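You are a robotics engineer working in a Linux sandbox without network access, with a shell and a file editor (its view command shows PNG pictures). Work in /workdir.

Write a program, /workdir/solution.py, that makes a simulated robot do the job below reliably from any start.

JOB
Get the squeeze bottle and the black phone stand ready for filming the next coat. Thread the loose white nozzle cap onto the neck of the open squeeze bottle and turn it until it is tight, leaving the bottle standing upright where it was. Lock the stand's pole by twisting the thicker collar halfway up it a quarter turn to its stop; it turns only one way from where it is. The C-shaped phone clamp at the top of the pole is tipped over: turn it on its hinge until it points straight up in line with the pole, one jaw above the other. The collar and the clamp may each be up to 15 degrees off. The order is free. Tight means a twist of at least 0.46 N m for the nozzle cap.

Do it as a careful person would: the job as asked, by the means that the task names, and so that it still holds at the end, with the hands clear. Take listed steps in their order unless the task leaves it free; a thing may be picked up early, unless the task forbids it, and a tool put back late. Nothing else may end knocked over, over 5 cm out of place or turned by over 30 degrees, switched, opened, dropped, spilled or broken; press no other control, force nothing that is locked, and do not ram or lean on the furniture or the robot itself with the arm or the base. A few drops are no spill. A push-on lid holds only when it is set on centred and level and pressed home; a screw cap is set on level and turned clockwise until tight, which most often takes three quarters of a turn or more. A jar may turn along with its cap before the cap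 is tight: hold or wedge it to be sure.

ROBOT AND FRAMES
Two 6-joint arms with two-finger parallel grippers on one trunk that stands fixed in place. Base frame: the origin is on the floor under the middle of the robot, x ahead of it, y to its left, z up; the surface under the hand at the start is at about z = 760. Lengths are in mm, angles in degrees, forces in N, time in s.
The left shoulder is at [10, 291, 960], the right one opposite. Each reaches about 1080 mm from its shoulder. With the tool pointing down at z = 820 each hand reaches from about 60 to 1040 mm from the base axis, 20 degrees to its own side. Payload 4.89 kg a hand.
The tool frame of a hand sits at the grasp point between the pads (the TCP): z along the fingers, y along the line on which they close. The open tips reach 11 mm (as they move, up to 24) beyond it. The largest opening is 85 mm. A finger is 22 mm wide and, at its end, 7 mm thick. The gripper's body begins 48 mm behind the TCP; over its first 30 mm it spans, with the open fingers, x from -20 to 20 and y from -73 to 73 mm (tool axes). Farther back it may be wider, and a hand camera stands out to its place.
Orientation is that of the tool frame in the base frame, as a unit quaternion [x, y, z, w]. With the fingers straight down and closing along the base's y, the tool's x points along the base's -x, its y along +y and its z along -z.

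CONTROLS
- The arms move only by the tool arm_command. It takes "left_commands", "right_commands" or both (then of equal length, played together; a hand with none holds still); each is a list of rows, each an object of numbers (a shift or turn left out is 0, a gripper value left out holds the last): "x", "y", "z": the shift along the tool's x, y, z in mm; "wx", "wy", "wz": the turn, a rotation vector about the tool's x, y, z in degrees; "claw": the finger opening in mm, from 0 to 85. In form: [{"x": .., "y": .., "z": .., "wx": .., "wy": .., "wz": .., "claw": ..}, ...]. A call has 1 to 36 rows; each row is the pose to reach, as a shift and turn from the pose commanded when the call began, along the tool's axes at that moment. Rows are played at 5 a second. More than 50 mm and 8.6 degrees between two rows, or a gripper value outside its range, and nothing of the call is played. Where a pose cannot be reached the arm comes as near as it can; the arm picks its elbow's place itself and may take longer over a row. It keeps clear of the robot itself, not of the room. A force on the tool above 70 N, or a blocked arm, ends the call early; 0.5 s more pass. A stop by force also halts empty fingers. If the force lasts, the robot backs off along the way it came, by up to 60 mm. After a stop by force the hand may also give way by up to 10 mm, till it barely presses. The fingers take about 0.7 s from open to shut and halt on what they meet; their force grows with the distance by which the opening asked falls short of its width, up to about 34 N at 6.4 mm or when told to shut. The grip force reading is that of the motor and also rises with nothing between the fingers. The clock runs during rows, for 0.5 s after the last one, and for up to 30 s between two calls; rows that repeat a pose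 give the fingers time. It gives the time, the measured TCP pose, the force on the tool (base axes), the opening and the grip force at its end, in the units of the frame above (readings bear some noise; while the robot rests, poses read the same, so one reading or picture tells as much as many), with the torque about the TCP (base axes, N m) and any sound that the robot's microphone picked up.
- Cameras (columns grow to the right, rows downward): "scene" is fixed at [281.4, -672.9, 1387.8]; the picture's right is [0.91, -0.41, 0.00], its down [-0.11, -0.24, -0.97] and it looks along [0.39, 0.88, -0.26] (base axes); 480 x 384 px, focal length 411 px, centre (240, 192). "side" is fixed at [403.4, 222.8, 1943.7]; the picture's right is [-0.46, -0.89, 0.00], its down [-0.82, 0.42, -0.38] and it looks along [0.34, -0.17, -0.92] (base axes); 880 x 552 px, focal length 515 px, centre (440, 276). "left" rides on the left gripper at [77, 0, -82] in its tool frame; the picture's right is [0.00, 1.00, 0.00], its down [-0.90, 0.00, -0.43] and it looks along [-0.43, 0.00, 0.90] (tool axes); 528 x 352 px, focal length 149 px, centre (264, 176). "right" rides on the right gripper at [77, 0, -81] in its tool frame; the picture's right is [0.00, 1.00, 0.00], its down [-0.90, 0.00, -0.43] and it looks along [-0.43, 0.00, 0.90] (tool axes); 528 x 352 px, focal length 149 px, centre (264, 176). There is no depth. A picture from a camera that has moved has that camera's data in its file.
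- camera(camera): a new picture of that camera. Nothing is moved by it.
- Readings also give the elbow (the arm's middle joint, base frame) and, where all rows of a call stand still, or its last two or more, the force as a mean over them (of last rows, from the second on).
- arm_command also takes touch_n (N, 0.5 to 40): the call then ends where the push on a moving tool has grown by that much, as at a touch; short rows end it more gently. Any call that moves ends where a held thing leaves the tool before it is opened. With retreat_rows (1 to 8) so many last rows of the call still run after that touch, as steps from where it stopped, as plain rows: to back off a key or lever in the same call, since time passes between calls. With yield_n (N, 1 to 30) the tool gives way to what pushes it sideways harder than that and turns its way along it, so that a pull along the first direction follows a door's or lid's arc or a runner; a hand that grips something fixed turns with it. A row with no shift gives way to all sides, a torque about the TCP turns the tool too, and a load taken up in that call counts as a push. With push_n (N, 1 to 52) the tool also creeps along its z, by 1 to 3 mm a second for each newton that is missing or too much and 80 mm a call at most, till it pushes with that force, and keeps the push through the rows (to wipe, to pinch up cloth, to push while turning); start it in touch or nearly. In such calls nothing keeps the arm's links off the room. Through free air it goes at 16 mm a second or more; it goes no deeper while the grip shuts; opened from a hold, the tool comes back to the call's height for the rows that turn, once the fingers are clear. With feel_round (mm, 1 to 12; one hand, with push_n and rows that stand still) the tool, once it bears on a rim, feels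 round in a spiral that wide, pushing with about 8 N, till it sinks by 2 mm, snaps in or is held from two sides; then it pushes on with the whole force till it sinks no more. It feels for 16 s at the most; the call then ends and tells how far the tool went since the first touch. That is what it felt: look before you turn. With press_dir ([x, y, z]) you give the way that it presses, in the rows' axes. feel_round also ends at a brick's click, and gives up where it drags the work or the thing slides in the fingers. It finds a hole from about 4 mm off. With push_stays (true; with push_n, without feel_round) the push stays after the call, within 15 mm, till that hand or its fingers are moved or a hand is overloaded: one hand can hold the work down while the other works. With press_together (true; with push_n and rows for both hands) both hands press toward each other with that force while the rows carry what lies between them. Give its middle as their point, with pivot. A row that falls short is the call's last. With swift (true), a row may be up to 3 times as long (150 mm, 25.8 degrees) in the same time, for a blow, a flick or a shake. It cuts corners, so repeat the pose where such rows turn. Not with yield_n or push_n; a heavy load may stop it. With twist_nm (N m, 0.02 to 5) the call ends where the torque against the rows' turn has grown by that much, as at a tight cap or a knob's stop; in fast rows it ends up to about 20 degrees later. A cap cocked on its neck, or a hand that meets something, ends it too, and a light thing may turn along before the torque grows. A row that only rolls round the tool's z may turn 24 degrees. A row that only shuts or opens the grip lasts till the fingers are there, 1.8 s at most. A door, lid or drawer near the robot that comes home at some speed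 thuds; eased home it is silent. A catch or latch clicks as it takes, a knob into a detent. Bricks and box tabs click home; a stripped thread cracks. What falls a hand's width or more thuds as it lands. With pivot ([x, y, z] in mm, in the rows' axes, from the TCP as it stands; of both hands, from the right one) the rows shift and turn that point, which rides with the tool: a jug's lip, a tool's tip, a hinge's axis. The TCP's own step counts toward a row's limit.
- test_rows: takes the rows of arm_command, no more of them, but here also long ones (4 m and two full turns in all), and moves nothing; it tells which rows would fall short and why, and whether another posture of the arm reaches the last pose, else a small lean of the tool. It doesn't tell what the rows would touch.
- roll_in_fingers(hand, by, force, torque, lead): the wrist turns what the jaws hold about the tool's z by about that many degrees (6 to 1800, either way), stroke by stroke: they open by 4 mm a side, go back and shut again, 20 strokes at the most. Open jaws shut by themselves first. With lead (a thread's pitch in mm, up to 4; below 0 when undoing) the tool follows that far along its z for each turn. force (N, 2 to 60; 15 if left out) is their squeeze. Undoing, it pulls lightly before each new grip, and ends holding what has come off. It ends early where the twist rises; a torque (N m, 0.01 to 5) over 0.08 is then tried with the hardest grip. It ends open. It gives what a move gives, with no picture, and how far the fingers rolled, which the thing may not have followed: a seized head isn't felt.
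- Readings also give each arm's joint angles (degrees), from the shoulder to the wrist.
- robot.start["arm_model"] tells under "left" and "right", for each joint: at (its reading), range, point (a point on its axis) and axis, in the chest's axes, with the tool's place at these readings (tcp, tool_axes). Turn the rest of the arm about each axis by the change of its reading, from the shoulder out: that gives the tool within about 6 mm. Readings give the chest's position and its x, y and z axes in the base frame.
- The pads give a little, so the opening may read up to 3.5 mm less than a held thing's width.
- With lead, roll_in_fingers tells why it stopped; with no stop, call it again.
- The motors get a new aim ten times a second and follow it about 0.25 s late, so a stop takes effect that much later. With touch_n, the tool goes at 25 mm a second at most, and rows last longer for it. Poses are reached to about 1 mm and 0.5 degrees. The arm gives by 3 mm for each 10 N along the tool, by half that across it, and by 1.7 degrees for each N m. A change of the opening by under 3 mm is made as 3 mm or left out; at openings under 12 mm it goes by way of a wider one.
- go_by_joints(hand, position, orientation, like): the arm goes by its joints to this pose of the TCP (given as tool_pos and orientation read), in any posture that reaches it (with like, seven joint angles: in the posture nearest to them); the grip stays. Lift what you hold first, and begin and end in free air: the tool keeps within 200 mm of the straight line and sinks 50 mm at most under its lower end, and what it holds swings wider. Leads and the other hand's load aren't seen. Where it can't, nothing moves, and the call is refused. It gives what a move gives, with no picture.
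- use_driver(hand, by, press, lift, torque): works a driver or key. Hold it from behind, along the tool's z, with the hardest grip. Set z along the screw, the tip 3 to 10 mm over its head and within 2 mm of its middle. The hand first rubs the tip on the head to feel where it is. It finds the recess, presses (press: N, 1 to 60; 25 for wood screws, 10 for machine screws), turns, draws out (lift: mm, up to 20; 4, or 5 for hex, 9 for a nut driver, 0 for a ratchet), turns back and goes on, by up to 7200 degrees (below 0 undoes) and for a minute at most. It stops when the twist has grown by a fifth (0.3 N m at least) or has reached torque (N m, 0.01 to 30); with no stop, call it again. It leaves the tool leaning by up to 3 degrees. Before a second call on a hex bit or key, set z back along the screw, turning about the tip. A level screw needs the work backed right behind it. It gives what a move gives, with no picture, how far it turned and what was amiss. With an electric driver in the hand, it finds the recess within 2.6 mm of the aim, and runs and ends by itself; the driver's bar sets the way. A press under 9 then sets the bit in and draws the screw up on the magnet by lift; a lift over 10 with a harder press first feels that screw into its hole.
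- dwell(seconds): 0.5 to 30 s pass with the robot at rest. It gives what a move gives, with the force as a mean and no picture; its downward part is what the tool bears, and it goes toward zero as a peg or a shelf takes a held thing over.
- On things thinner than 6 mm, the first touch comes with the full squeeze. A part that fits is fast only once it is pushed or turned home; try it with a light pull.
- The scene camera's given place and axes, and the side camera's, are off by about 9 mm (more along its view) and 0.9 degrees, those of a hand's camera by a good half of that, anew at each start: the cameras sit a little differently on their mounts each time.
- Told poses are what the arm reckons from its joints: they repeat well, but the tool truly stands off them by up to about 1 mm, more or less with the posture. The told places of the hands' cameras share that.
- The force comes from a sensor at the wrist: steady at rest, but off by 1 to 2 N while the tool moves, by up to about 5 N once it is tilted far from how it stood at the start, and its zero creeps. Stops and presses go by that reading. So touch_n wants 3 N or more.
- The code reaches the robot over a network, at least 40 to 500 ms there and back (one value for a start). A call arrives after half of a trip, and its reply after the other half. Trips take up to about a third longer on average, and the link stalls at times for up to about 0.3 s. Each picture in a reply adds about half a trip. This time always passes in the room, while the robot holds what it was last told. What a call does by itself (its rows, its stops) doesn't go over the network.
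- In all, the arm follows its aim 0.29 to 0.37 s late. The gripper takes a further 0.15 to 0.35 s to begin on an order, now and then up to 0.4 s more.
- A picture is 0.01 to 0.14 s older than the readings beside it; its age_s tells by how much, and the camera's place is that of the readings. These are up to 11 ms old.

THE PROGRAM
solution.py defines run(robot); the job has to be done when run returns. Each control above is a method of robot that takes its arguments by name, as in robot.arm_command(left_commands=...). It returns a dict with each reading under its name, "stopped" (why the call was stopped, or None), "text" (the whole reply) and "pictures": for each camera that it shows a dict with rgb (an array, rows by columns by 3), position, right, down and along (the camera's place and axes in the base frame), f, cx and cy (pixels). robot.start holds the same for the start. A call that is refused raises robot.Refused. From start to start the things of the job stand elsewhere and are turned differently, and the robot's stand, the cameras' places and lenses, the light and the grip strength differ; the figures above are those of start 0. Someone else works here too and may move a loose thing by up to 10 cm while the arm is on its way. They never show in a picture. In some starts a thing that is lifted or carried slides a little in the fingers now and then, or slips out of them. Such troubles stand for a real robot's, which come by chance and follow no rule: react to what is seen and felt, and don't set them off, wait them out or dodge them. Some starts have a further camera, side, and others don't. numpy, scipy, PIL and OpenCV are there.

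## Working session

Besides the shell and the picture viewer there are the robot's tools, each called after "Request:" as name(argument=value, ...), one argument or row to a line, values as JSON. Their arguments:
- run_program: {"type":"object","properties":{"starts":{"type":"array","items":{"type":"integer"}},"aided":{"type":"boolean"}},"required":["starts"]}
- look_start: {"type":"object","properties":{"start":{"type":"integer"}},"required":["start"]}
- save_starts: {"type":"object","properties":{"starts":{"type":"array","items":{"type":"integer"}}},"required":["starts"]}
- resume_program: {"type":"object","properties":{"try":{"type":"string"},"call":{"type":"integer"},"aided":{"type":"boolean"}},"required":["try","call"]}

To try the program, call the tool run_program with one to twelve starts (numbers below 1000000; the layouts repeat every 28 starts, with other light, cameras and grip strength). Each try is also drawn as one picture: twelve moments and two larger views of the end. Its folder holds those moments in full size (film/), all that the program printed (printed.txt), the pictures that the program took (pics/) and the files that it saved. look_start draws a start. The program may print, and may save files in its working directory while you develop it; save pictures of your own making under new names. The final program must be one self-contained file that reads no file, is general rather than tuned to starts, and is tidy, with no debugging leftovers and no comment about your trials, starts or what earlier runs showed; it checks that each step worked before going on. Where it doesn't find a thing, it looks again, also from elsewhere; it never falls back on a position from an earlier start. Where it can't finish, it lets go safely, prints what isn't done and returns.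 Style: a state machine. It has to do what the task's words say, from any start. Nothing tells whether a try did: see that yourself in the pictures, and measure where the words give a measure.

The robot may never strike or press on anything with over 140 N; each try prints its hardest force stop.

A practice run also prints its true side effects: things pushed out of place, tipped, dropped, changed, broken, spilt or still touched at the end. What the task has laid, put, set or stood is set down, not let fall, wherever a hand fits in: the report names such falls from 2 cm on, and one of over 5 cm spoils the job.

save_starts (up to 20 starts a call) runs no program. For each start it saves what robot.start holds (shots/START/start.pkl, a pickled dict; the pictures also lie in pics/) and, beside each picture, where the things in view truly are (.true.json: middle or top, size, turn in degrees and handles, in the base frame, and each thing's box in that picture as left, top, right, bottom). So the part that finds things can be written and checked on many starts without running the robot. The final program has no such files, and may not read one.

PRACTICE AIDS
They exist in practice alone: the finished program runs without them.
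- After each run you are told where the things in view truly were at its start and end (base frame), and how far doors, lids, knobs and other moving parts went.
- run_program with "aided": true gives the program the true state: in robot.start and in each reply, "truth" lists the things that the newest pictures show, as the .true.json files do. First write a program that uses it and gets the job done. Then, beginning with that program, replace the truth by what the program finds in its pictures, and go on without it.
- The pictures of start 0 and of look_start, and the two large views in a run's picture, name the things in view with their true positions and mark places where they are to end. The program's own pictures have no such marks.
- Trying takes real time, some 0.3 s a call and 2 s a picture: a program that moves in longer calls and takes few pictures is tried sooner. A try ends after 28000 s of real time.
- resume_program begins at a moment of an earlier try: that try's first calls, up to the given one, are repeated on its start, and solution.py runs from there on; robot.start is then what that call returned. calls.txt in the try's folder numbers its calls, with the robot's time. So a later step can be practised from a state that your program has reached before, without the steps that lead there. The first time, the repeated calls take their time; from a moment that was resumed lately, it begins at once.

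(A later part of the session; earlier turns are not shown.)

```bash
cd /workdir && md5sum solution.py && sed -n 1,420p solution.py
```

```text
e5c27ea4a2a52f1ab1ccf33c4374187a  solution.py
"""Cap the squeeze bottle, lock the phone stand's collar and set its clamp upright.

The left hand threads the cap on while the right hand holds the bottle.  Then the right hand
takes the collar and the left hand the clamp, and each steadies the stand while the other turns.
Things are located by fitting their outlines to the hand cameras' pictures.

Lengths are in mm, angles in degrees, forces in N and torques in N m, all in the base frame.
"""
import copy
import math
from collections import Counter
from dataclasses import dataclass
from enum import Enum, auto

import cv2
import numpy as np
from scipy import ndimage
from scipy.optimize import least_squares
from scipy.spatial.transform import Rotation

TABLE_Z = 760.0
UP = np.array([0.0, 0.0, 1.0])


# ---------------------------------------------------------------------------------------------
# Geometry
# ---------------------------------------------------------------------------------------------

def norm(vector):
    return float(np.linalg.norm(vector))


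def unit(vector):
    return np.asarray(vector, float) / norm(vector)


def wrap(angle, period=360.0):
    return (angle + period / 2) % period - period / 2


def heading(yaw):
    return np.array([math.cos(math.radians(yaw)), math.sin(math.radians(yaw)), 0.0])


def yaw_of(vector):
    return math.degrees(math.atan2(vector[1], vector[0]))


def at(place, z):
    return np.array([place[0], place[1], z], float)


def turn(axis, angle):
    return Rotation.from_rotvec(unit(axis) * angle, degrees=True).as_matrix()


def angle_between(a, b):
    return math.degrees(math.acos(np.clip(unit(a) @ unit(b), -1, 1)))


def frame(z, x):
    """The axes (as columns) with the given z, and x as near as can be to the given one."""
    z = unit(z)
    x = unit(x - z * (x @ z))
    return np.column_stack([x, np.cross(z, x), z])


def overhand(yaw, pitch=90.0):
    """Tool axes with the fingers pitched down toward yaw and the camera behind and below."""
    return turn(heading(yaw + 90), pitch) @ frame(heading(yaw), -UP)


def hand_yaw(axes):
    """The yaw of overhand tool axes, whatever their pitch."""
    return wrap(yaw_of(axes[:, 1]) - 90)


def level(yaw, pitch=0.0):
    """Tool axes with the fingers toward yaw and the camera on top."""
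    return turn(heading(yaw + 90), pitch) @ frame(heading(yaw), UP)


def box(xs, ys, zs):
    return np.array([(x, y, z) for x in xs for y in ys for z in zs], float)


def lathe(*rings, sides=24):
    """The corners of a convex body of revolution about z, from (radius, height) pairs."""
    angles = np.linspace(0, 2 * math.pi, sides, endpoint=False)
    return np.vstack([np.column_stack([r * np.cos(angles), r * np.sin(angles), np.full(sides, z)])
                      for r, z in rings])


def grid(centre, reach, step):
    """Places on the table round a centre, as an array of rows by columns by 3."""
    xs, ys = (np.arange(c - r, c + r + 1e-6, step) for c, r in zip(centre[:2], np.broadcast_to(reach, 2)))
    x, y = np.meshgrid(xs, ys, indexing="ij")
    return np.stack([x, y, np.full_like(x, TABLE_Z)], -1)


# ---------------------------------------------------------------------------------------------
# Pictures and outline fitting
# ---------------------------------------------------------------------------------------------

def pads(opening):
    """The two finger pads in the tool frame; they move forward as the fingers close."""
    tip = np.interp(opening, [0, 20, 43, 60, 70, 85], [24, 23.5, 21.5, 18.5, 16, 10.5])
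    return [box((-10.5, 10.5), (side * (opening / 2 + 0.15), side * (opening / 2 + 7)), (tip - 36.5, tip))
            for side in (-1, 1)]


def gripper(opening):
    """Convex bodies in the tool frame that cover what a hand hides from its own camera."""
    half = opening / 2
    fingers = [np.vstack([box((-9, 9), (side * (half + 5), side * (half + 15)), (-20, 8)),
                          box((-15, 15), (side * (half + 3), side * (half + 32)), (-32,))])
               for side in (-1, 1)]
    links = [np.vstack([box((-18, 16), (side * (half + 1), side * (half + 34)), (-30,)),
                        box((-18, 16), (side * 14, side * 68), (-74,))]) for side in (-1, 1)]
    return pads(opening) + fingers + links + [box((-36, 30), (-40, 40), (-85, -56))]


class View:
    """A picture with its camera's place, and the channels that the fits use."""

    def __init__(self, picture):
        self.rgb = np.asarray(picture["rgb"], np.float32)
        self.origin = np.array(picture["position"], float)
        self.axes = np.column_stack([picture["right"], picture["down"], picture["along"]])
        self.anchor = self.origin  # The point that the camera is known to see in the right place.
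        self.focal = picture["f"]
        self.middle = np.array([picture["cx"], picture["cy"]]) - 0.5
        self.clear = np.ones(self.rgb.shape[:2], np.float32)
        self.novelty = np.zeros(self.rgb.shape[:2], np.float32)
        grey = cv2.GaussianBlur(self.rgb.mean(2), (0, 0), 0.6)
        black, white = np.percentile(grey, [3, 98])
        self.light = (grey - black) / max(white - black, 110.0)
        logs = np.log(cv2.GaussianBlur(self.rgb, (0, 0), 0.9) + 5)
        tints = logs[..., :2] - logs[..., 1:]
        self.red, self.yellow = (tints - np.median(tints[grey > 0.3 * black + 0.7 * white], 0)).transpose(2, 0, 1)

    def project(self, points):
        local = (points - self.origin) @ self.axes
        return self.middle + self.focal * local[..., :2] / np.maximum(local[..., 2:], 1.0)

    def pitched(self, angle):
        """The same picture, taken as seen by a camera that is tipped a little about its anchor."""
        view, twist = copy.copy(self), turn(self.axes[:, 0], angle)
        view.origin, view.axes = self.anchor + twist @ (self.origin - self.anchor), twist @ self.axes
        return view

    def cover(self, bodies):
        mask = np.zeros(self.clear.shape, np.uint8)
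        for body in bodies:
            corners = np.round(np.clip(self.project(body), -4000, 4000) * 8).astype(np.int32)
            cv2.fillConvexPoly(mask, cv2.convexHull(corners), 1, shift=3)
        return mask

    def hide(self, bodies):
        self.clear *= 1 - cv2.dilate(self.cover(bodies), np.ones((3, 3), np.uint8))

    def compare(self, earlier):
        """Mark what has turned up since an earlier picture from nearly the same place."""
        pixels = np.indices(self.clear.shape)[::-1].transpose(1, 2, 0)
        rays = np.dstack([(pixels - self.middle) / self.focal, np.ones(self.clear.shape)]) @ self.axes.T
        there = earlier.project(self.origin + 300 * rays)
        before = sample(earlier.light, there)
        change = np.maximum(self.light - ndimage.maximum_filter(before, 3),
                            ndimage.minimum_filter(before, 3) - self.light)
        detail = ndimage.morphological_gradient(ndimage.gaussian_filter(self.light, 1), 11)
        self.novelty = ndimage.gaussian_filter(1.0 * (((change > 0.04) | ~earlier.shows(there)) & (detail > 0.1)), 2)

    def shows(self, pixels):
        return sample(self.clear, pixels, mode="constant") > 0.99


def sample(channel, pixels, mode="nearest"):
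    return ndimage.map_coordinates(channel, [pixels[..., 1], pixels[..., 0]], order=1, mode=mode)


class Outline:
    """Points along the visible silhouette of convex bodies, each between two of their corners.

    The first few bodies may be marks, which lie in plain view on the others.  The last few may be
    screens, which hide the others but are not traced themselves.
    """

    def __init__(self, view, bodies, marks=0, screens=0, spacing=2.5):
        self.view = view
        corners = [np.clip(view.project(body), -4000, 4000).astype(np.float32) for body in bodies]
        hulls = [cv2.convexHull(c, returnPoints=False).ravel() for c in corners]
        sides = [np.roll(c[h], -1, 0) - c[h] for c, h in zip(corners, hulls)]
        lengths = [np.linalg.norm(s, axis=1) + 1e-6 for s in sides]
        outward = [s[:, ::-1] * [1, -1] / n[:, None] for s, n in zip(sides, lengths)]
        firsts = np.cumsum([0] + [len(body) for body in bodies])
        parts = []
        for k, hull in enumerate(hulls[:len(hulls) - screens]):
            ends = np.cumsum(lengths[k])
            along = np.arange(spacing / 2, ends[-1], spacing)
            side = np.minimum(np.searchsorted(ends, along), len(hull) - 1)
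            share = (1 - (ends[side] - along) / lengths[k][side])[:, None]
            pixels = corners[k][hull[side]] + share * sides[k][side]
            normals = outward[k][side]
            keep = view.shows(pixels + 2 * normals) & view.shows(pixels - 2 * normals)
            for j, other in enumerate(hulls):
                if j != k and min(j, k) >= marks:
                    beyond = (pixels + 1.5 * normals)[:, None] - corners[j][other]
                    keep &= (beyond * outward[j]).sum(-1).max(1) > 1.0
            parts.append([a[keep] for a in (firsts[k] + hull[side], firsts[k] + np.roll(hull, -1)[side],
                                            share, pixels, normals, np.full(len(side), k))])
        self.a, self.b, self.share, self.pixels, self.normals, self.body = map(np.concatenate, zip(*parts))
        self.offset = self.weight = np.zeros(len(self.a))

    def contrast(self, strength, gap, bodies=None, shifts=(0, 0)):
        """A rough rating from 0 to 1, for each shift in the picture, by what lies a gap inside and outside."""
        chosen = self.of(bodies)
        pixels, across = self.pixels[chosen] + np.asarray(shifts)[..., None, :], gap * self.normals[chosen]
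        return np.clip(strength(self.view, pixels - across, pixels + across), 0, 1).sum(-1) / max(chosen.sum(), 8)

    def of(self, bodies):
        return np.ones(len(self.body), bool) if bodies is None else np.isin(self.body, bodies)

    def find_edges(self, strength, reach, gap):
        """Look along each normal for the best edge; strength gives 1 for a plain one."""
        steps = np.arange(-reach, reach + 0.01, 0.5)
        line = self.pixels[:, None] + steps[:, None] * self.normals[:, None]
        inside, outside = line - gap * self.normals[:, None], line + gap * self.normals[:, None]
        score = strength(self.view, inside, outside) * self.view.shows(inside) * self.view.shows(outside)
        nearness = np.exp(-0.5 * (steps / reach) ** 2)
        peaks = (score[:, 1:-1] >= score[:, :-2]) & (score[:, 1:-1] > score[:, 2:])
        rated = np.sqrt(np.maximum(score, 0))[:, 1:-1] * nearness[1:-1] * peaks
        rows, best = np.arange(len(score)), rated.argmax(1) + 1
        before, peak, after = (score[rows, best + k] for k in (-1, 0, 1))
        fine = np.clip(0.5 * (after - before) / np.maximum(2 * peak - before - after, 1e-6), -1, 1)
        self.offset = steps[best] + 0.5 * fine
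        self.weight = np.clip((peak - 0.3) / 0.7, 0, 1) * peaks[rows, best - 1]

    def misses(self, pixels):
        """How far the found edges lie outside the outline when its corners are at these pixels."""
        moved = pixels[self.a] * (1 - self.share) + pixels[self.b] * self.share - self.pixels
        return self.offset - (moved * self.normals).sum(1)


@dataclass
class Fit:
    values: np.ndarray
    outlines: list

    def support(self, bodies=None):
        """The share of the outline (or of some bodies' part of it) that lies on an edge."""
        good = total = 0.0
        for line in self.outlines:
            chosen = line.of(bodies)
            good += (np.sqrt(line.weight) * (abs(line.offset) < 1.5))[chosen].sum()
            total += chosen.sum()
        return good / max(total, 16)


def fit_outline(views, model, guess, spread, strength, reaches=(8, 5, 3, 2.5), gap=1.0, **kinds):
    """Adjust a model's values, each free by about its spread, till its outline lies on edges.

    Each camera's pitch is adjusted along with them.
    """
    count = len(guess)
    guess, spread = np.append(guess, [0.0] * len(views)), np.append(spread, [0.3] * len(views))

    def trace(values, reach):
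        outlines = [Outline(view.pitched(pitch), model(values[:count]), **kinds)
                    for view, pitch in zip(views, values[count:])]
        for line in outlines:
            line.find_edges(strength, reach, gap)
        return outlines

    def errors(values, outlines, scale):
        corners = np.vstack(model(values[:count]))
        misses = np.concatenate([line.misses(view.pitched(pitch).project(corners))
                                 for line, view, pitch in zip(outlines, views, values[count:])]) / scale
        weights = np.concatenate([line.weight for line in outlines])
        softened = np.sign(misses) * np.sqrt(np.log1p(misses ** 2) * weights) * scale
        return np.concatenate([softened, (values - guess) / spread])

    best = guess
    for each in reaches:
        best = least_squares(errors, best, args=(trace(best, each), each / 4), max_nfev=6).x
    return Fit(best[:count], trace(best, 3))


def fall(channel, inside, outside):
    return sample(channel, inside) - sample(channel, outside)


def dark_edge(view, inside, outside):
    return -fall(view.light, inside, outside) / 0.15


def camera_error(values):
    """The turn and shift, in a camera's own axes, by which it sits off its told place."""
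    return Rotation.from_rotvec(values[3:], degrees=True).as_matrix(), values[:3]


def fit_mount(view, tool_position, tool_axes, opening):
    """Find how a hand camera sits on its mount, from where it sees the hand's own pads."""
    half = opening / 2
    fingers = [box((-8, 13), (side * (half + 5), side * (half + 30)), (-34, 3)) for side in (-1, 1)]
    told = [(tool_position + body @ tool_axes.T - view.origin) @ view.axes for body in pads(opening) + fingers]

    def model(values):
        twist, shift = camera_error(values)
        return [view.origin + (pad - shift) @ twist @ view.axes.T for pad in told]

    shifts = np.arange(-16, 17, 4)
    guesses = sorted(((*shift, 0, 0, 0) for shift in box(shifts, shifts, np.arange(-24, 25, 8))),
                     key=lambda guess: Outline(view, model(np.array(guess)), screens=2).contrast(dark_edge, 4))
    fits = [fit_outline([view], model, guess, (6, 6, 6, 0.15, 0.15, 0.3), dark_edge, screens=2)
            for guess in guesses[-6:]]
    return max(fits, key=Fit.support)


# ---------------------------------------------------------------------------------------------
# Finding the things
# ---------------------------------------------------------------------------------------------

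def search(views, pairs, strength, centre, reach, count=4):
    """The likeliest places on the table for a thing, and the centre of the search.

    The thing is described by pairs of spots just inside and outside of its silhouette, given as
    (sideways, away, up) from its foot as a camera faces it.
    """
    places = grid(centre, reach, 5)
    spots = np.array(pairs, float)
    rating = np.zeros(places.shape[:2])
    for view in views:
        away = (places - view.origin) * (1, 1, 0)
        away /= np.linalg.norm(away, axis=-1, keepdims=True) + 1e-6
        facing = np.stack([np.cross(UP, away), away, np.broadcast_to(UP, away.shape)], -2)
        inside, outside = (view.project(places[:, :, None] + spots[:, k] @ facing) for k in (0, 1))
        seen = view.shows(inside) & view.shows(outside)
        score = np.where(seen, np.clip(strength(view, inside, outside), 0, 1), 0.4).mean(-1)
        rating += np.log(score + 0.05) / len(views)
    rating = ndimage.gaussian_filter(np.exp(rating), 1.0)
    peaks = rating == ndimage.maximum_filter(rating, 9)
    return [*places[peaks][np.argsort(-rating[peaks])[:count]], at(centre, TABLE_Z)]


def best_fit(fits, least):
    """The fit that the pictures bear out best, if they do so well enough."""
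    return max((fit for fit in fits if fit.support() >= least), key=Fit.support, default=None)


# The cap, from its foot: a skirt with a cone, and the nozzle.  A tether with a stopper sticks out sideways.
CAP_WIDTH = 43.0
CAP_PAIRS = [(9 * heading(a) + 16 * UP, 36 * heading(a) + (8 + 14 * heading(a)[1]) * UP)
             for a in range(0, 360, 36)]
MOUTH = lathe((18, 0))
SKIRT = lathe((21.2, 0), (21.2, 13.5), (5, 23.5))
NOZZLE = lathe((4.3, 23), (2.3, 48), sides=8)
TETHER = np.array([(12, 3, 26), (17, 3, 27), (22, 3, 29), (26, 6, 36), (29, 6, 38), (32, 6, 38)])  # Spots beside it.


class Cap:
    """The cap on the table.

    Upright, its yaw is the tether's heading.  Fallen over, it rests on its skirt and its nozzle,
    with its mouth tipped upward, and its yaw is the nozzle's heading.
    """
    FALLEN_TILT = 118.0

    def __init__(self, values, fallen=False):
        self.values, self.yaw, self.fallen = values, values[2], fallen
        self.axes = turn(UP, self.yaw) @ turn((0, 1, 0), self.FALLEN_TILT * fallen)
        self.middle = at(values, TABLE_Z + (22 if fallen else 7))
        self.foot = self.middle - 7 * self.axes[:, 2]

    def placed(self, bodies):
        return [self.foot + body @ self.axes.T for body in bodies]


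def whiteness(view, pixels):
    tint = np.hypot(sample(view.red, pixels), sample(view.yellow, pixels))
    return np.clip((sample(view.light, pixels) - 0.08) / 0.12, 0, 1) * np.clip((0.2 - tint) / 0.06, 0, 1)


def white_spot(view, inside, outside):
    return whiteness(view, inside) * fall(view.light, inside, outside) / 0.25


def new_spot(view, inside, outside):
    return sample(view.novelty, inside) - 0.3 * sample(view.novelty, outside)


def steps_across(view, inside, outside):
    """The fall in brightness across an edge: close by it, farther out, and (as a size) along it."""
    middle, across = (inside + outside) / 2, (outside - inside) / 2
    close, wide, along = (fall(view.light, middle - half, middle + half)
                          for half in (across, 3 * across, across[..., ::-1] * (1, -1)))
    return close, wide, abs(along)


def pale_edge(view, inside, outside):
    """The edge of a white thing that faces the light, and so outshines even a white ground a little."""
    close, _, along = steps_across(view, inside, outside)
    return whiteness(view, inside) * (close - along) / 0.04


def sharp_edge(view, inside, outside):
    """The edge of a partly shaded thing: lighter or darker than the ground, but sharper than a shadow."""
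    close, wide, along = steps_across(view, inside, outside)
    return (abs(close - wide / 3) - along / 2) / 0.03


def fit_cap(view, guess, reach):
    """The cap as a picture shows it within some reach of a guess, and how well it is borne out."""
    marks = [MOUTH] if (view.origin - guess.foot) @ guess.axes[:, 2] < 0 else []
    bodies, edge = marks + [SKIRT, NOZZLE], sharp_edge if guess.fallen else pale_edge
    places = grid(guess.middle, reach, 2).reshape(-1, 3)
    shifts = view.project(places + 18 * UP) - view.project(at(guess.middle, TABLE_Z + 18))
    x, y, _ = places[Outline(view, guess.placed(bodies), len(marks)).contrast(edge, 1, shifts=shifts).argmax()]
    fit = fit_outline([view], lambda values: Cap(values, guess.fallen).placed(bodies), (x, y, guess.yaw),
                      (10, 10, 20), edge, reaches=(4, 3, 2.5), marks=len(marks))
    return Cap(fit.values, guess.fallen), fit.support()
```

```bash
cd /workdir && sed -n 420,820p solution.py
```

```text
    return Cap(fit.values, guess.fallen), fit.support()


def find_cap(view, near):
    """The cap, upright or fallen over, within its own width of a place; or None."""
    found = [fit_cap(view, Cap((*near[:2], 0)), 40)]
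    if found[0][1] < 0.9:
        found += [fit_cap(view, Cap((*near[:2], yaw), fallen=True), 40) for yaw in range(0, 360, 15)]
    cap, support = max(found, key=lambda each: each[1])
    shoulder = view.project(cap.foot + 18 * cap.axes[:, 2] + lathe((6, 0)))
    if support < 0.78 or np.median(sample(view.light, shoulder)) < 0.2:
        return None
    return cap if cap.fallen else Cap((*cap.foot[:2], find_tether(view, cap.foot)))


def find_tether(view, foot):
    """The heading at which a bright strip, the tether with its stopper, runs out from an upright cap."""
    def standing_out(yaw):
        middle, *sides = (view.project(foot + (TETHER * (1, side, 1)) @ turn(UP, yaw).T) for side in (0, -1, 1))
        return np.clip(np.minimum(*(fall(view.light, middle, side) for side in sides)), -0.1, 0.2).sum()

    return max(range(0, 360, 3), key=standing_out)


# The bottle is clear: what shows is its cream-coloured liquid and, from near, a seam round its wall.
BOTTLE_WIDTH = 61.0
SEAM_Z, NECK_Z = TABLE_Z + 131, TABLE_Z + 163
BOTTLE_PAIRS = ([((side * 14, 0, z), (side * 42, 0, z)) for side in (-1, 1) for z in range(10, 115, 25)]
                + [((0, -26, 11), (0, -40, 0)), ((0, 18, 112), (0, 34, 126))] * 3)
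LIQUID = lathe((27, 2), (29.7, 6), (29.7, 113.5), sides=32)
SEAM = lathe((30, 0), sides=48)


def cream_step(view, inside, outside):
    yellow = sample(view.yellow, inside)
    creamy = (np.clip((sample(view.light, inside) - 0.1) / 0.15, 0, 1)
              * np.clip((0.07 - abs(sample(view.red, inside) - 0.01)) / 0.025, 0, 1)
              * np.clip(np.minimum((yellow + 0.005) / 0.02, (0.19 - yellow) / 0.05), 0, 1))
    step = (yellow - sample(view.yellow, outside)) / 0.02
    return creamy * np.sign(step) * np.minimum(abs(step), np.sqrt(abs(step)))


def cream_edge(view, inside, outside):
    """Colour tells which edge is the liquid's; brightness, being sharper, tells just where it is."""
    step, closer = cream_step(view, inside, outside), (outside - inside) / 4
    sharp = abs(fall(view.light, inside + closer, outside - closer)) / 0.06
    return step + np.clip(step + 0.3, 0, 1) * np.minimum(sharp, 1.5)


def bright_line(view, inside, outside):
    beside = np.maximum(sample(view.light, inside), sample(view.light, outside))
    return (sample(view.light, (inside + outside) / 2) - beside) / 0.03


def find_bottle(views, centre, reach, least=0.6):
    """The foot of the upright bottle, or None."""
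    guesses = [place[:2] + shift * unit((place - views[0].origin)[:2])
               for place in search(views, BOTTLE_PAIRS, cream_step, centre, reach) for shift in (-20, 0, 10)]
    fit = best_fit([fit_outline(views, lambda values: [at(values, TABLE_Z) + LIQUID], guess, (15, 15),
                                cream_edge, gap=2) for guess in guesses], least)
    return fit and at(fit.values, TABLE_Z)


def find_seam(view, near):
    """The foot of the bottle between the fingers, told more exactly by its seam, or None."""
    away = unit((near - view.origin) * (1, 1, 0))
    fit = best_fit([fit_outline([view], lambda values: [values + SEAM], at(near + shift * away, SEAM_Z), (8, 8, 1),
                                bright_line, reaches=(10, 6, 3, 2.5), gap=2) for shift in (-10, -5, 0, 5, 10)], 0.5)
    return fit and at(fit.values, TABLE_Z)


# The stand: base, pole, collar, pole, neck and hinge from the collar's middle; the clamp from the hinge.
COLLAR_Z = TABLE_Z + 211
COLLAR_WIDTH = 34.5
CLAMP_WIDTH = 39.5
HINGE = 215 * UP
STAND_PAIRS = ([((0, 0, z), (side * 30, 0, z)) for side in (-1, 1) for z in range(80, 400, 45)]
               + [((side * 55, 0, 10), (side * 100, 0, 0)) for side in (-1, 1)])
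POLE_BODIES = [lathe((80, -210), (80, -201), (20, -190), sides=32), lathe((13.9, -195), (13.9, -37)),
               lathe((16.8, -37), (16.8, 37)), lathe((13, 37), (13, 191.5)),
               lathe((7.5, 191), (7.5, 210), sides=8),
               HINGE + lathe((9, -14), (12, -4), (12, 7), sides=12)[:, [0, 2, 1]]]
CLAMP_BODIES = [box((-16.2, 16.2), (8, 14), (-6, 75.5)), box((-16.2, 16.2), (8, 34), (-6, 1)),
                box((-16.2, 16.2), (7, 33), (65, 75.5))]


class Stand:
    """The stand's place, its pole's lean, the heading that its clamp tips toward, and by how much."""

    def __init__(self, values):
        self.values = np.array(values, float)
        x, y, lean_x, lean_y, self.yaw, self.tip = values
        self.axes = Rotation.from_rotvec([-lean_y, lean_x, 0], degrees=True).as_matrix() @ turn(UP, self.yaw)
        self.clamp_axes = self.axes @ turn((0, 1, 0), self.tip)
        self.collar = np.array([x, y, COLLAR_Z])
        self.hinge = self.collar + self.axes @ HINGE

    def bodies(self):
        return ([self.collar + body @ self.axes.T for body in POLE_BODIES]
                + [self.hinge + body @ self.clamp_axes.T for body in CLAMP_BODIES])


def find_pole(views, centre, reach):
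    """The stand as far as its base and pole tell, or None."""
    fit = best_fit([fit_outline(views, lambda values: Stand([*values, 0, 0]).bodies()[:4],
                                (*place[:2], 0, 0), (15, 15, 0.7, 0.7), dark_edge)
                    for place in search(views, STAND_PAIRS, dark_edge, centre, reach)], 0.55)
    return fit and Stand([*fit.values, 0, 0])


def find_clamp(views, pole):
    """The whole stand, with its clamp's heading and tip, or None."""
    clamp = len(POLE_BODIES) + np.arange(len(CLAMP_BODIES))

    def contrast(values):
        return sum(Outline(view, Stand(values).bodies()).contrast(dark_edge, 2.5, clamp) for view in views)

    guesses = [(*pole.values[:4], yaw, tip) for yaw in range(-180, 180, 20) for tip in range(-100, 101, 25)]
    fits = [fit_outline(views, lambda values: Stand(values).bodies(), guess, (3, 3, 0.5, 0.5, 20, 20), dark_edge)
            for guess in sorted(guesses, key=contrast)[-4:]]
    fit = max(fits, key=lambda each: each.support(clamp))
    return Stand(fit.values) if fit.support(clamp) >= 0.65 else None


# ---------------------------------------------------------------------------------------------
# The hands
# ---------------------------------------------------------------------------------------------

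class Stuck(Exception):
    """A part of the job cannot be finished."""


class Hand:
    """One arm with its gripper and camera.  Both hands share one dict of the latest readings."""

    def __init__(self, robot, side, readings):
        self.robot, self.side, self.readings = robot, side, readings
        self.mount = np.zeros(6)
        self.braced = False  # While it grips a standing thing, the hand is sprung off its aim.
        self.place, self.axes = self.pose()

    def read(self, name):
        return np.array(self.readings[f"{self.side}_{name}"], float)

    def pose(self):
        return self.read("tool_pos"), Rotation.from_quat(self.read("orientation")).as_matrix()

    def opening(self):
        return float(self.read("gripper_width"))

    def yaw(self):
        return hand_yaw(self.axes)

    def holds(self, width):
        return abs(self.opening() - width) < 5 and self.read("grip_force") > 8

    def play(self, poses, claw=None, **options):
        """Go through poses in the base frame; True unless the call was stopped on the way."""
        for first in range(0, len(poses), 36):
            batch, rows = poses[first:first + 36], []
            for place, axes in batch:
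                twist = Rotation.from_matrix(self.axes.T @ axes).as_rotvec(degrees=True)
                row = dict(zip(("x", "y", "z", "wx", "wy", "wz"), [*(place - self.place) @ self.axes, *twist]))
                if claw is not None:
                    row["claw"] = claw
                rows.append({name: round(float(value), 3) for name, value in row.items()})
            self.readings.update(self.robot.arm_command(**{f"{self.side}_commands": rows}, **options))
            stopped = self.readings["stopped"]
            keeps_aim = self.braced and not stopped and "push_n" not in options
            self.place, self.axes = batch[-1] if keeps_aim else self.pose()
            if stopped:
                return False
        return True

    def try_move(self, place, axes=None, step=35.0, **options):
        """Move in a straight line, easing in and out; True if the hand got there."""
        axes = self.axes if axes is None else axes
        shift = np.asarray(place, float) - self.place
        twist = Rotation.from_matrix(self.axes.T @ axes).as_rotvec()
        count = max(1, math.ceil(1.25 * max(norm(shift) / step, math.degrees(norm(twist)) / 8)))
        shares = [(t + t * t * (3 - 2 * t)) / 2 for t in np.arange(1, count + 1) / count] + [1.0]
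        poses = [(self.place + s * shift, self.axes @ Rotation.from_rotvec(s * twist).as_matrix()) for s in shares]
        return self.play(poses, **options) and norm(self.pose()[0] - place) < 8

    def move(self, place, axes=None, **options):
        """Move through free air.  A thing that slips from a hand halts a move, but doesn't bar the way."""
        axes = self.axes if axes is None else axes
        while not self.try_move(place, axes, **options):
            if "left the tool" not in self.readings["text"]:
                raise Stuck(f"the {self.side} hand could not reach {np.round(place)}")

    def rise(self, z):
        if self.place[2] < z - 5:
            self.move(at(self.place, z), step=25)

    def back_off(self, distance, **options):
        self.move(self.place - distance * self.axes[:, 2], step=20, **options)

    def swing(self, point, axis, angle, step, rest=0, **options):
        """Turn about a line; gives how far the hand truly turned, and whether it was stopped."""
        count = max(1, math.ceil(abs(angle) / step))
        before = self.pose()[1]
        turns = [turn(axis, angle * min(k / count, 1)) for k in range(1, count + rest + 1)]
        through = self.play([(point + t @ (self.place - point), t @ self.axes) for t in turns], **options)
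        turned = Rotation.from_matrix(self.pose()[1] @ before.T).as_rotvec(degrees=True) @ unit(axis)
        return angle / 2 + wrap(turned - angle / 2), not through

    def turn_to(self, yaw):
        """The turn that brings a down-pointing hand to a heading, the way round that its wrist allows."""
        wrist = self.read("joint angles")[-1]
        return np.clip(wrap(wrist + yaw - self.yaw()), -172, 172) - wrist

    def can_face(self, yaw):
        return abs(wrap(self.yaw() + self.turn_to(yaw) - yaw)) < 1

    def face(self, yaw):
        if abs(self.turn_to(yaw)) > 3:
            self.swing(self.place, UP, self.turn_to(yaw), 8, rest=1)

    def grip(self, width):
        """Shut the fingers; True if they met something of that width."""
        self.braced = True
        self.play([(self.place, self.axes)], claw=0)
        return self.holds(width)

    def open(self, opening):
        self.play([(self.place, self.axes)], claw=opening)
        self.braced = False

    def flip_wrist(self, place, yaw):
        """Take the posture in which the hand is level with its camera on top."""
        self.readings.update(self.robot.go_by_joints(
            hand=self.side, position=[float(value) for value in place], like=[0, 0, 0, 110, 20, -55, 0],
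            orientation=Rotation.from_matrix(level(yaw)).as_quat().tolist()))
        self.place, self.axes = self.pose()
        if self.readings["stopped"]:
            raise Stuck(f"the {self.side} arm was stopped while it changed posture")

    def picture(self):
        return self.robot.camera(camera=self.side)["pictures"][self.side]

    def look(self):
        view = View(self.picture())
        twist, shift = camera_error(self.mount)
        view.origin, view.axes = view.origin + view.axes @ shift, view.axes @ twist
        view.anchor, axes = self.pose()
        view.hide([view.anchor + body @ axes.T for body in gripper(self.opening())])
        return view

    def calibrate(self, place, yaws):
        """Hold the pads up against the pale wall and fit the camera's mount."""
        fits = []
        for yaw in yaws:
            self.move(place, overhand(yaw, 45))
            fits.append(fit_mount(View(self.picture()), *self.pose(), self.opening()))
            if fits[-1].support() > 0.84:
                break
        self.mount = max(fits, key=Fit.support).values


# ---------------------------------------------------------------------------------------------
# The state machine
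# ---------------------------------------------------------------------------------------------

WORK_CENTRE, WORK_REACH = (670, 80), (390, 440)
NUDGE = 130.0  # How far round its last place a thing is sought first, in case someone has moved it.


class State(Enum):
    FIND_BOTTLE = auto()
    FIND_CAP = auto()
    VIEW_CAP = auto()
    DRAG_CAP = auto()
    RIGHT_CAP = auto()
    PICK_CAP = auto()
    CARRY_CAP = auto()
    HOLD_BOTTLE = auto()
    SEAT_CAP = auto()
    START_THREAD = auto()
    REGRIP_CAP = auto()
    SCREW_CAP = auto()
    TIGHTEN_CAP = auto()
    PUT_CAP_BACK = auto()
    RELEASE_BOTTLE = auto()
    FACE_STAND = auto()
    FIND_STAND = auto()
    VIEW_STAND = auto()
    HOLD_COLLAR = auto()
    HOLD_CLAMP = auto()
    RAISE_CLAMP = auto()
    LOCK_COLLAR = auto()
    RELEASE_STAND = auto()
    DONE = auto()


class Part:
    """One part of the job.  Each state is the method of that name, which gives the next state."""
    FIRST = State.DONE
    MOST_VISITS = 20

    def __init__(self, robot, left, right):
        self.robot, self.left, self.right = robot, left, right
        self.visits = Counter()
        self.state = self.FIRST

    def run(self):
        try:
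            while self.state is not State.DONE:
                self.visits[self.state] += 1
                if self.visits[self.state] > self.MOST_VISITS:
                    raise Stuck("too many attempts")
                self.state = getattr(self, self.state.name.lower())()
        except (Stuck, self.robot.Refused) as trouble:
            print(f"Not done: {self.left_to_do()} ({self.state.name}: {trouble}).")
            self.let_go()

    def look_for(self, name, find, hand, lookouts, together=1):
        """Look from one place after another till the thing is found; a new search begins elsewhere."""
        first = (self.visits[self.state] - 1) % len(lookouts)
        views = []
        for place, axes in lookouts[first:] + lookouts[:first]:
            hand.move(place, axes)
            views.insert(0, hand.look())
            if len(views) >= together:
                found = find(views[:together], WORK_CENTRE, WORK_REACH)
                if found is not None:
                    return found
        raise Stuck(f"the {name} was not found")


class Capping(Part):
    """The left hand screws the cap on from above while the right hand holds the bottle."""
    FIRST = State.FIND_BOTTLE
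    CAP_AREA = (480, 80), (260, 340)
    ROLLING_AREA = (480, 80), (260, 520)
    CAP_LOOKOUTS = [(410, 290), (630, 240), (630, 0), (410, -160), (440, 70)]
    BOTTLE_LOOKOUTS = [((x, y, z), level(yaw, 10)) for x, y, z, yaw in
                       ((530, -70, 1020, 50), (430, 110, 980, 15), (470, 0, 960, 35), (450, 200, 1020, 0))]
    CARRY_Z = 990.0
    GRIP_DEPTH = 24.5  # From the grasp point down to the cap's foot.
    SLANT = 68.0  # The least pitch of the fingers at which the camera stays off the table.
    BOTTLE_YAW, BOTTLE_GRIP_Z = 30.0, 850.0
    SEAT_OFFSETS = [(0, 0), (-2, -6), (2, 6), (-4, 1), (4, -2)]
    STROKE_START, STROKE_END = 90.0, -90.0  # The camera swings round on the robot's side.
    TIGHT, TIGHT_ENOUGH = 0.7, 0.52

    def __init__(self, *shared):
        super().__init__(*shared)
        self.cap = self.cap_home = self.bottle = None
        self.survey, self.ruled_out = [], []
        self.on_neck = False
        self.turned = self.free_twist = 0.0
        self.misses = Counter()

    def left_to_do(self):
        return "the nozzle cap is not known to be tight on the upright bottle"

    def let_go(self):
        if self.left.holds(CAP_WIDTH) and not self.on_neck:
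            self.put_cap_back()
        self.left.open(56)
        self.left.rise(self.CARRY_Z + 30)
        self.clear_right()

    def clear_right(self):
        if self.right.place[2] < self.BOTTLE_GRIP_Z + 50:
            self.right.open(85)
            self.right.move(self.before_bottle(100, self.BOTTLE_GRIP_Z), step=20)
        self.right.rise(980)
        self.right.move((500, -480, 1150), level(0))

    def before_bottle(self, distance, z):
        return at(self.bottle, z) - distance * heading(self.BOTTLE_YAW)

    def cap_foot(self):
        place, axes = self.left.pose()
        return place + self.GRIP_DEPTH * axes[:, 2]

    def carry(self, foot, **options):
        """Take the cap's foot to a point; False if the cap is no longer in the fingers."""
        self.left.braced = False
        if self.left.holds(CAP_WIDTH):
            arrived = self.left.try_move(foot + self.GRIP_DEPTH * UP, overhand(self.STROKE_START), **options)
            if self.left.holds(CAP_WIDTH) and not arrived:
                raise Stuck("the cap could not be carried to its place")
        return self.left.holds(CAP_WIDTH)

    def lift_cap(self):
        self.left.braced = False
        self.left.rise(self.CARRY_Z)
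        if angle_between(self.left.axes[:, 2], -UP) > 5:
            self.left.move(self.left.place, overhand(self.left.yaw()))
        self.left.face(self.STROKE_START)
        return self.left.holds(CAP_WIDTH)

    def set_cap_down(self):
        """Lower the cap till it bears on the table, and only then let go."""
        if not (self.left.holds(CAP_WIDTH) and self.left.try_move(at(self.left.place, TABLE_Z + 45), step=20)):
            return State.FIND_CAP
        self.left.try_move(at(self.left.place, TABLE_Z + 12), step=3, touch_n=4)
        self.left.open(75)
```

```bash
cd /workdir && sed -n 820,1230p solution.py
```

```text
        self.left.open(75)
        self.left.rise(self.CARRY_Z)
        self.cap = Cap(self.cap_home)
        return State.VIEW_CAP

    def spares_bottle(self, axes):
        """Whether the hand, with its camera, keeps off the bottle when it takes the cap with these axes."""
        camera = box((55, 80, 100), (-25, 0, 25), (-60, -105))
        points = self.cap.middle + (np.vstack(gripper(62) + [camera]) - 12 * UP) @ axes.T
        return np.linalg.norm((points - self.bottle)[:, :2], axis=1).min() > BOTTLE_WIDTH / 2 + 10

    def reach_for_cap(self, choices, depth):
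        """Come down round the cap's skirt, with another choice of tool axes after each miss; True if there."""
        choices = [axes for axes in choices if self.spares_bottle(axes) and self.left.can_face(hand_yaw(axes))]
        if not choices:
            return False
        axes = choices[self.misses[self.state] % len(choices)]
        ready = self.cap.middle - depth * axes[:, 2] + 60 * UP
        self.left.face(hand_yaw(axes))
        before = self.left.place, self.left.axes
        if not self.left.try_move(at(ready, self.left.place[2]), axes, claw=62):
            self.left.move(*before)
            return False
        if not self.left.try_move(ready, step=6, touch_n=5):
            return False
        seen, support = fit_cap(self.left.look(), self.cap, 8)
        if support < 0.45:
            return False
        self.left.try_move(seen.middle - depth * axes[:, 2], step=6, touch_n=5)
        return self.left.place[2] < ready[2] - 52

    def take_cap(self, choices, depth, anyhow=False):
        """Grip the cap across its skirt, or else by any part of it; after a miss, come up again."""
        if self.reach_for_cap(choices, depth):
            if self.left.grip(CAP_WIDTH) or (anyhow and self.left.opening() > 3):
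                self.misses, self.ruled_out = Counter(), []
                return True
            self.left.open(62)
        self.misses[self.state] += 1
        self.left.rise(self.CARRY_Z)
        return False

    def point_down(self, yaw):
        self.left.rise(self.CARRY_Z)
        self.left.move(self.left.place, overhand(self.left.yaw()), claw=85)
        self.left.face(yaw)

    def find_bottle(self):
        self.left.move((420, 460, 1050))
        self.right.rise(960)
        self.bottle = self.look_for("bottle", find_bottle, self.right, self.BOTTLE_LOOKOUTS, together=2)
        self.clear_right()
        return State.CARRY_CAP if self.left.holds(CAP_WIDTH) else State.FIND_CAP

    def find_cap(self):
        """Look over the table.  Once the cap has been lost, it is what is new since the first look."""
        self.on_neck = False
        self.point_down(0)
        self.clear_right()
        views = []
        for place in self.CAP_LOOKOUTS:
            self.left.move(at(place, 1000), overhand(0))
            views.append(self.left.look())
        for view, earlier in zip(views, self.survey):
            view.compare(earlier)
        spot, area = (white_spot, self.CAP_AREA) if self.cap_home is None else (new_spot, self.ROLLING_AREA)
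        places = [place for place in search(views, CAP_PAIRS, spot, *area, count=3)[:-1]
                  if all(norm((place - other)[:2]) > 25 for other in self.ruled_out)]
        if not places:
            raise Stuck("the nozzle cap was not found")
        if self.cap_home is None:
            self.survey = views
        self.cap = Cap(places[0])
        return State.VIEW_CAP

    def view_cap(self):
        """With the camera straight above, the tether stands clear of the cap whichever way it points."""
        near = self.cap.middle
        for yaw in (90, 30):
            self.point_down(yaw)
            self.left.try_move(at(near, 965) + 65 * heading(yaw), overhand(yaw))
            self.cap = find_cap(self.left.look(), near)
            if self.cap:
                break
        else:
            self.ruled_out.append(near)
            return State.FIND_CAP
        if self.cap_home is None:
            self.cap_home = self.cap.middle
            for view in self.survey:
                view.hide(self.cap.placed([SKIRT, NOZZLE]))
        plan = State.RIGHT_CAP if self.cap.fallen else State.PICK_CAP
        return plan if self.misses[plan] < 2 else State.DRAG_CAP

    def drag_cap(self):
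        """Pinch a hemmed-in cap however it lies, and draw it along the table into the open."""
        homeward = yaw_of(self.cap_home - self.cap.middle)
        choices = [overhand(homeward + 180 + aside, self.SLANT) for aside in (0, 45, -45, 90, -90, 135, -135)]
        if self.take_cap(choices, 7.5 if self.cap.fallen else 19, anyhow=True):
            start = self.left.place
            self.left.try_move(start - 70 * heading(self.left.yaw()) + 3 * UP, step=5, touch_n=5)
            self.cap = Cap(self.cap.middle + self.left.place - start)
            self.left.open(62)
            self.left.rise(self.CARRY_Z)
        return State.VIEW_CAP

    def right_cap(self):
        """Take a fallen cap aslant, and set it on its rim where it first stood."""
        axis = self.cap.axes[:, 2]
        choices = []
        for lean in (self.cap.yaw, yaw_of(self.cap_home - self.cap.middle)):
            fingers = overhand(lean + 180, self.SLANT)[:, 2]
            camera_side = frame(fingers, axis)[:, 0]
            choices.append(frame(fingers, camera_side * math.copysign(1, camera_side @ heading(lean))))
        if not self.take_cap(choices, 7.5):
            return State.VIEW_CAP
        held = axis @ self.left.axes
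        pitch = max(range(60, 154), key=lambda each: overhand(0, each)[2] @ held)
        if not (self.lift_cap() and self.carry(at(self.cap_home, self.CARRY_Z - self.GRIP_DEPTH))):
            return State.FIND_CAP
        self.left.move(at(self.cap_home, TABLE_Z + 80), overhand(self.STROKE_START, pitch))
        return self.set_cap_down()

    def pick_cap(self):
        """Grip the upright cap from above, with the tether between the fingers."""
        yaws = [self.cap.yaw + offset for offset in (14, 194)]
        yaws.sort(key=lambda yaw: abs(wrap(yaw - self.STROKE_START)))
        taken = self.take_cap([overhand(yaw) for yaw in yaws], self.GRIP_DEPTH - 7)
        return State.CARRY_CAP if taken else State.VIEW_CAP

    def carry_cap(self):
        """A cap that slips out right above the bottle may have landed on its neck, and is sought there first."""
        if self.lift_cap():
            self.carry(at(self.bottle, self.CARRY_Z - self.GRIP_DEPTH))
        return State.HOLD_BOTTLE if norm((self.left.place - self.bottle)[:2]) < 15 else State.FIND_CAP

    def hold_bottle(self):
        for distance, z in ((150, 960), (150, self.BOTTLE_GRIP_Z), (85, self.BOTTLE_GRIP_Z)):
            self.right.move(self.before_bottle(distance, z), level(self.BOTTLE_YAW))
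            found = self.see_bottle()
            if found is None or norm(found - self.bottle) > 12:
                self.right.move(self.before_bottle(150, z))
                return State.FIND_BOTTLE
            self.bottle = found
        if not (self.right.try_move(at(self.bottle, self.BOTTLE_GRIP_Z), step=6, touch_n=6)
                and self.right.grip(BOTTLE_WIDTH)):
            self.clear_right()
            return State.FIND_BOTTLE
        place, axes = self.right.pose()
        seen = find_seam(self.right.look(), place)
        ahead = 0.0 if seen is None else (seen - place) @ heading(self.BOTTLE_YAW)
        self.bottle = at(place + ahead * axes[:, 2], TABLE_Z)
        return State.SEAT_CAP

    def see_bottle(self):
        views = [self.right.look(), self.left.look()]
        place, axes = self.right.pose()
        views[1].hide([place + body @ axes.T for body in gripper(self.right.opening())])
        if self.left.holds(CAP_WIDTH):
            views[1].hide([self.cap_foot() + SKIRT])
        return find_bottle(views, self.bottle, NUDGE, least=0.42)

    def seat_cap(self):
        """Lower the cap onto the neck; where it bears on the rim, feel round till it drops in."""
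        aim = self.bottle[:2] + self.SEAT_OFFSETS[self.misses[self.state] % len(self.SEAT_OFFSETS)]
        if not (self.carry(at(aim, NECK_Z + 15), step=15) and self.carry(at(aim, NECK_Z + 7), step=5)):
            return State.REGRIP_CAP
        touched = not self.left.try_move(self.left.place - 25 * UP, step=2, touch_n=4)
        first_z = self.cap_foot()[2]
        if touched and first_z > NECK_Z - 6 and self.left.holds(CAP_WIDTH):
            self.left.play([(self.left.place, self.left.axes)] * 3, push_n=6, feel_round=6)
        if not self.left.holds(CAP_WIDTH):
            return State.REGRIP_CAP
        if touched and self.cap_foot()[2] <= max(NECK_Z - 6, first_z - 5):
            return State.START_THREAD
        self.misses[self.state] += 1
        self.left.rise(NECK_Z + 15 + self.GRIP_DEPTH)
        return State.SEAT_CAP if self.misses[self.state] % len(self.SEAT_OFFSETS) else State.PUT_CAP_BACK

    def stroke(self):
        """Turn the cap clockwise under a light push, as far as the wrist goes; True if it ran freely."""
        self.left.braced = True
        turned, stopped = self.left.swing(self.cap_foot(), -UP, self.left.yaw() - self.STROKE_END, 8,
                                          push_n=5, twist_nm=0.2)
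        self.turned += turned
        return not stopped

    def start_thread(self):
        """Make the first half turn, and try with a light pull whether the thread has caught."""
        self.on_neck, self.turned = True, 0.0
        if self.stroke() and self.resists_pull():
            return State.REGRIP_CAP
        self.left.swing(self.cap_foot(), UP, self.STROKE_START + 15 - self.left.yaw(), 8)
        if not self.left.holds(CAP_WIDTH):
            return State.REGRIP_CAP
        if self.resists_pull():
            return State.SCREW_CAP
        self.on_neck = False
        return State.PUT_CAP_BACK

    def resists_pull(self):
        place = self.left.place
        self.left.try_move(place + 9 * UP, step=1.5, touch_n=5)
        held_back = self.left.pose()[0][2] < place[2] + 4
        if held_back:
            self.left.try_move(place + UP)
        return held_back

    def regrip_cap(self):
        """Go back to the start of the stroke above the tether, so that it lies between the fingers again."""
        foot = self.cap_foot() if self.on_neck else at(self.bottle, NECK_Z - 8)
        self.left.open(56)
        self.left.rise(self.CARRY_Z)
        self.left.face(self.STROKE_START + wrap(self.left.yaw() - self.STROKE_START + 70, 180) - 70)
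        self.left.move(at(foot, self.CARRY_Z - 5), overhand(self.left.yaw()))
        self.free_twist = self.left.read("wrist_torque")[2]
        self.left.try_move(foot + self.GRIP_DEPTH * UP, step=6, touch_n=6)
        if not self.left.grip(CAP_WIDTH):
            self.left.open(56)
            return State.FIND_CAP
        return State.SCREW_CAP if self.on_neck else State.START_THREAD

    def screw_cap(self):
        if self.left.yaw() < self.STROKE_END + 15 or self.stroke() or not self.left.holds(CAP_WIDTH):
            return State.REGRIP_CAP
        return State.TIGHTEN_CAP

    def tighten_cap(self):
        most = 0.0
        for _ in range(12):
            self.turned += self.left.swing(self.cap_foot(), -UP, 4, 2, rest=2)[0]
            most = max(most, self.left.read("wrist_torque")[2] - self.free_twist)
            if most >= self.TIGHT:
                break
        if most < self.TIGHT_ENOUGH:
            return State.SCREW_CAP
        print(f"The cap is tight: {most:.2f} N m after {self.turned:.0f} degrees.")
        return State.RELEASE_BOTTLE

    def put_cap_back(self):
        """A cap that will not go on is set down, to be taken up squarely again."""
        self.left.braced = False
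        self.left.rise(self.CARRY_Z)
        self.clear_right()
        if self.lift_cap() and self.carry(at(self.cap_home, self.CARRY_Z - self.GRIP_DEPTH)):
            return self.set_cap_down()
        return State.FIND_CAP

    def release_bottle(self):
        self.left.open(56)
        self.left.rise(self.CARRY_Z + 30)
        self.right.open(85)
        self.right.move(self.before_bottle(130, self.BOTTLE_GRIP_Z), step=20)
        found = self.see_bottle()
        if found is None or norm(found - self.bottle) > 20:
            raise Stuck("the bottle was not seen standing in its place")
        self.clear_right()
        return State.DONE


class Rigging(Part):
    """The right hand holds and twists the collar; the left hand holds and raises the clamp."""
    FIRST = State.FACE_STAND
    LOOKOUTS = [((x, y, 1130), level(yaw)) for x, y, yaw in ((560, -130, 30), (500, 40, 10), (620, -220, 45))]
    CLAMP_YAW, COLLAR_PITCH = -50.0, 15.0
    STROKE = (12.0, 47.0)  # The right hand's headings at the collar; beyond them its arm nears the lamp.
    STOP_TWIST = 0.28
    UPRIGHT = 7.0

    def __init__(self, *shared):
        super().__init__(*shared)
        self.stand = None
        self.raised = self.locked = False
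        self.sense, self.turned = -1, 0.0
        self.free_twists = []

    def left_to_do(self):
        steps = (("the collar is not known to be locked", self.locked),
                 ("the clamp is not known to be upright", self.raised))
        return " and ".join(text for text, done in steps if not done)

    def let_go(self):
        near = [hand for hand in (self.right, self.left)
                if self.stand and norm((hand.place - self.stand.collar)[:2]) < 70]
        for hand in near:
            hand.open(62)
        if self.right in near:
            self.right.move(self.right.place, level(self.STROKE[0], self.COLLAR_PITCH))
        for hand in near:
            hand.back_off(90)

    def collar_pose(self, yaw, distance=0.0):
        axes = level(yaw, self.COLLAR_PITCH)
        return self.stand.collar + 12 * UP - distance * axes[:, 2], axes

    def clamp_pose(self, distance):
        """The pads take the edges of the clamp's plate, coming in aslant past its jaws."""
        _, across, along = self.stand.clamp_axes.T
        side = math.copysign(1, self.stand.tip)
        slant = side * wrap(yaw_of(side * self.stand.axes[:, 0]) - self.CLAMP_YAW)
        slant = math.radians(math.copysign(np.clip(abs(slant), 50, 130), slant))
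        axes = frame(along * math.cos(slant) - across * math.sin(slant), along)
        return self.stand.hinge + 30 * along + 11 * across - distance * axes[:, 2], axes

    def collar_twist(self):
        """The twist against the turn.  The sensor's zero changes with the hand's heading."""
        free = np.interp(yaw_of(self.right.axes[:, 2]), self.STROKE, self.free_twists)
        return -self.sense * (self.right.read("wrist_torque")[2] - free)

    def face_stand(self):
        self.left.move((450, 380, 1200), overhand(0), claw=85)
        self.left.flip_wrist((560, 280, 1180), -45)
        return State.FIND_STAND

    def find_stand(self):
        self.stand = self.look_for("stand", find_pole, self.right, self.LOOKOUTS)
        return State.VIEW_STAND

    def view_stand(self):
        back = 25 * ((self.visits[State.FIND_STAND] - 1) % 3)
        self.right.move(self.stand.collar - (200 + back) * heading(42) + 150 * UP, level(42), claw=85)
        self.left.move(self.stand.collar - (220 + back) * heading(-45) + 170 * UP, level(-45), claw=85)
        views = [self.right.look(), self.left.look()]
        pole = find_pole(views, self.stand.collar, NUDGE)
        stand = pole and find_clamp(views, pole)
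        if stand is None:
            return State.FIND_STAND
        expected, self.stand = self.stand, stand
        if norm(stand.collar - expected.collar) > 40:
            return State.VIEW_STAND
        self.raised = abs(stand.tip) < self.UPRIGHT
        if self.raised and self.locked:
            print(f"The collar is at its stop after {abs(self.turned):.0f} degrees,",
                  f"and the clamp is {abs(stand.tip):.0f} degrees off the pole.")
            return State.DONE
        return State.HOLD_COLLAR

    def hold_collar(self):
        for distance in (150, 75):
            self.right.move(*self.collar_pose(self.STROKE[0], distance))
            pole = find_pole([self.right.look()], self.stand.collar, NUDGE)
            if pole is None or norm(pole.collar - self.stand.collar) > 12:
                self.right.back_off(170 - distance)
                self.stand = pole or self.stand
                return State.VIEW_STAND
        self.free_twists = []
        for yaw in self.STROKE:
            if not self.right.try_move(*self.collar_pose(yaw), step=6, touch_n=8):
                return State.RELEASE_STAND
            self.right.open(60)
            self.free_twists.append(self.right.read("wrist_torque")[2])
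        return State.HOLD_CLAMP if self.right.grip(COLLAR_WIDTH) else State.RELEASE_STAND

    def hold_clamp(self):
        self.left.move(*self.clamp_pose(90))
        if self.left.try_move(*self.clamp_pose(3), claw=62, step=6, touch_n=6) and self.left.grip(CLAMP_WIDTH):
            return State.LOCK_COLLAR if self.raised else State.RAISE_CLAMP
        return State.RELEASE_STAND

    def raise_clamp(self):
        """Swing the clamp up to its stop, then grip it anew so that no pull stays on the pole."""
        axis = -math.copysign(1, self.stand.tip) * self.stand.axes[:, 1]
        self.left.swing(self.stand.hinge, axis, abs(self.stand.tip) + 1, 3, twist_nm=0.6)
        self.left.open(50)
        return State.RELEASE_STAND if self.locked or not self.left.grip(CLAMP_WIDTH) else State.LOCK_COLLAR

    def lock_collar(self):
        """One stroke, in short steps.  A stop that is met at once means that the collar turns the other way."""
        start = self.STROKE[self.sense < 0]
        if abs(yaw_of(self.right.axes[:, 2]) - start) > 2:
            self.right.open(60)
            self.right.move(*self.collar_pose(start))
            if not self.right.grip(COLLAR_WIDTH):
                return State.RELEASE_STAND
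        for _ in range(5):
            step = self.sense * (self.STROKE[1] - self.STROKE[0]) / 5
            self.turned += self.right.swing(self.stand.collar, self.stand.axes[:, 2], step, 2.5, rest=2,
                                            twist_nm=0.45)[0]
            if self.collar_twist() > self.STOP_TWIST or self.right.readings["stopped"]:
                if abs(self.turned) > 82:
                    self.locked = True
                    return State.RELEASE_STAND
                if abs(self.turned) < 16:
                    self.sense, self.turned = -self.sense, 0.0
                break
        return State.LOCK_COLLAR

    def release_stand(self):
        self.let_go()
        return State.VIEW_STAND


def run(robot):
    readings = dict(robot.start)
    left, right = Hand(robot, "left", readings), Hand(robot, "right", readings)
    try:
        left.calibrate((450, 260, 1100), (-20, -5, -35))
        right.calibrate((450, -200, 1100), (30, 15, 45))
        right.flip_wrist((450, -220, 1100), 30)
        for part in (Capping, Rigging):
            part(robot, left, right).run()
    except (Stuck, robot.Refused) as trouble:
        print(f"The rest of the job is not done: {trouble}.")
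```

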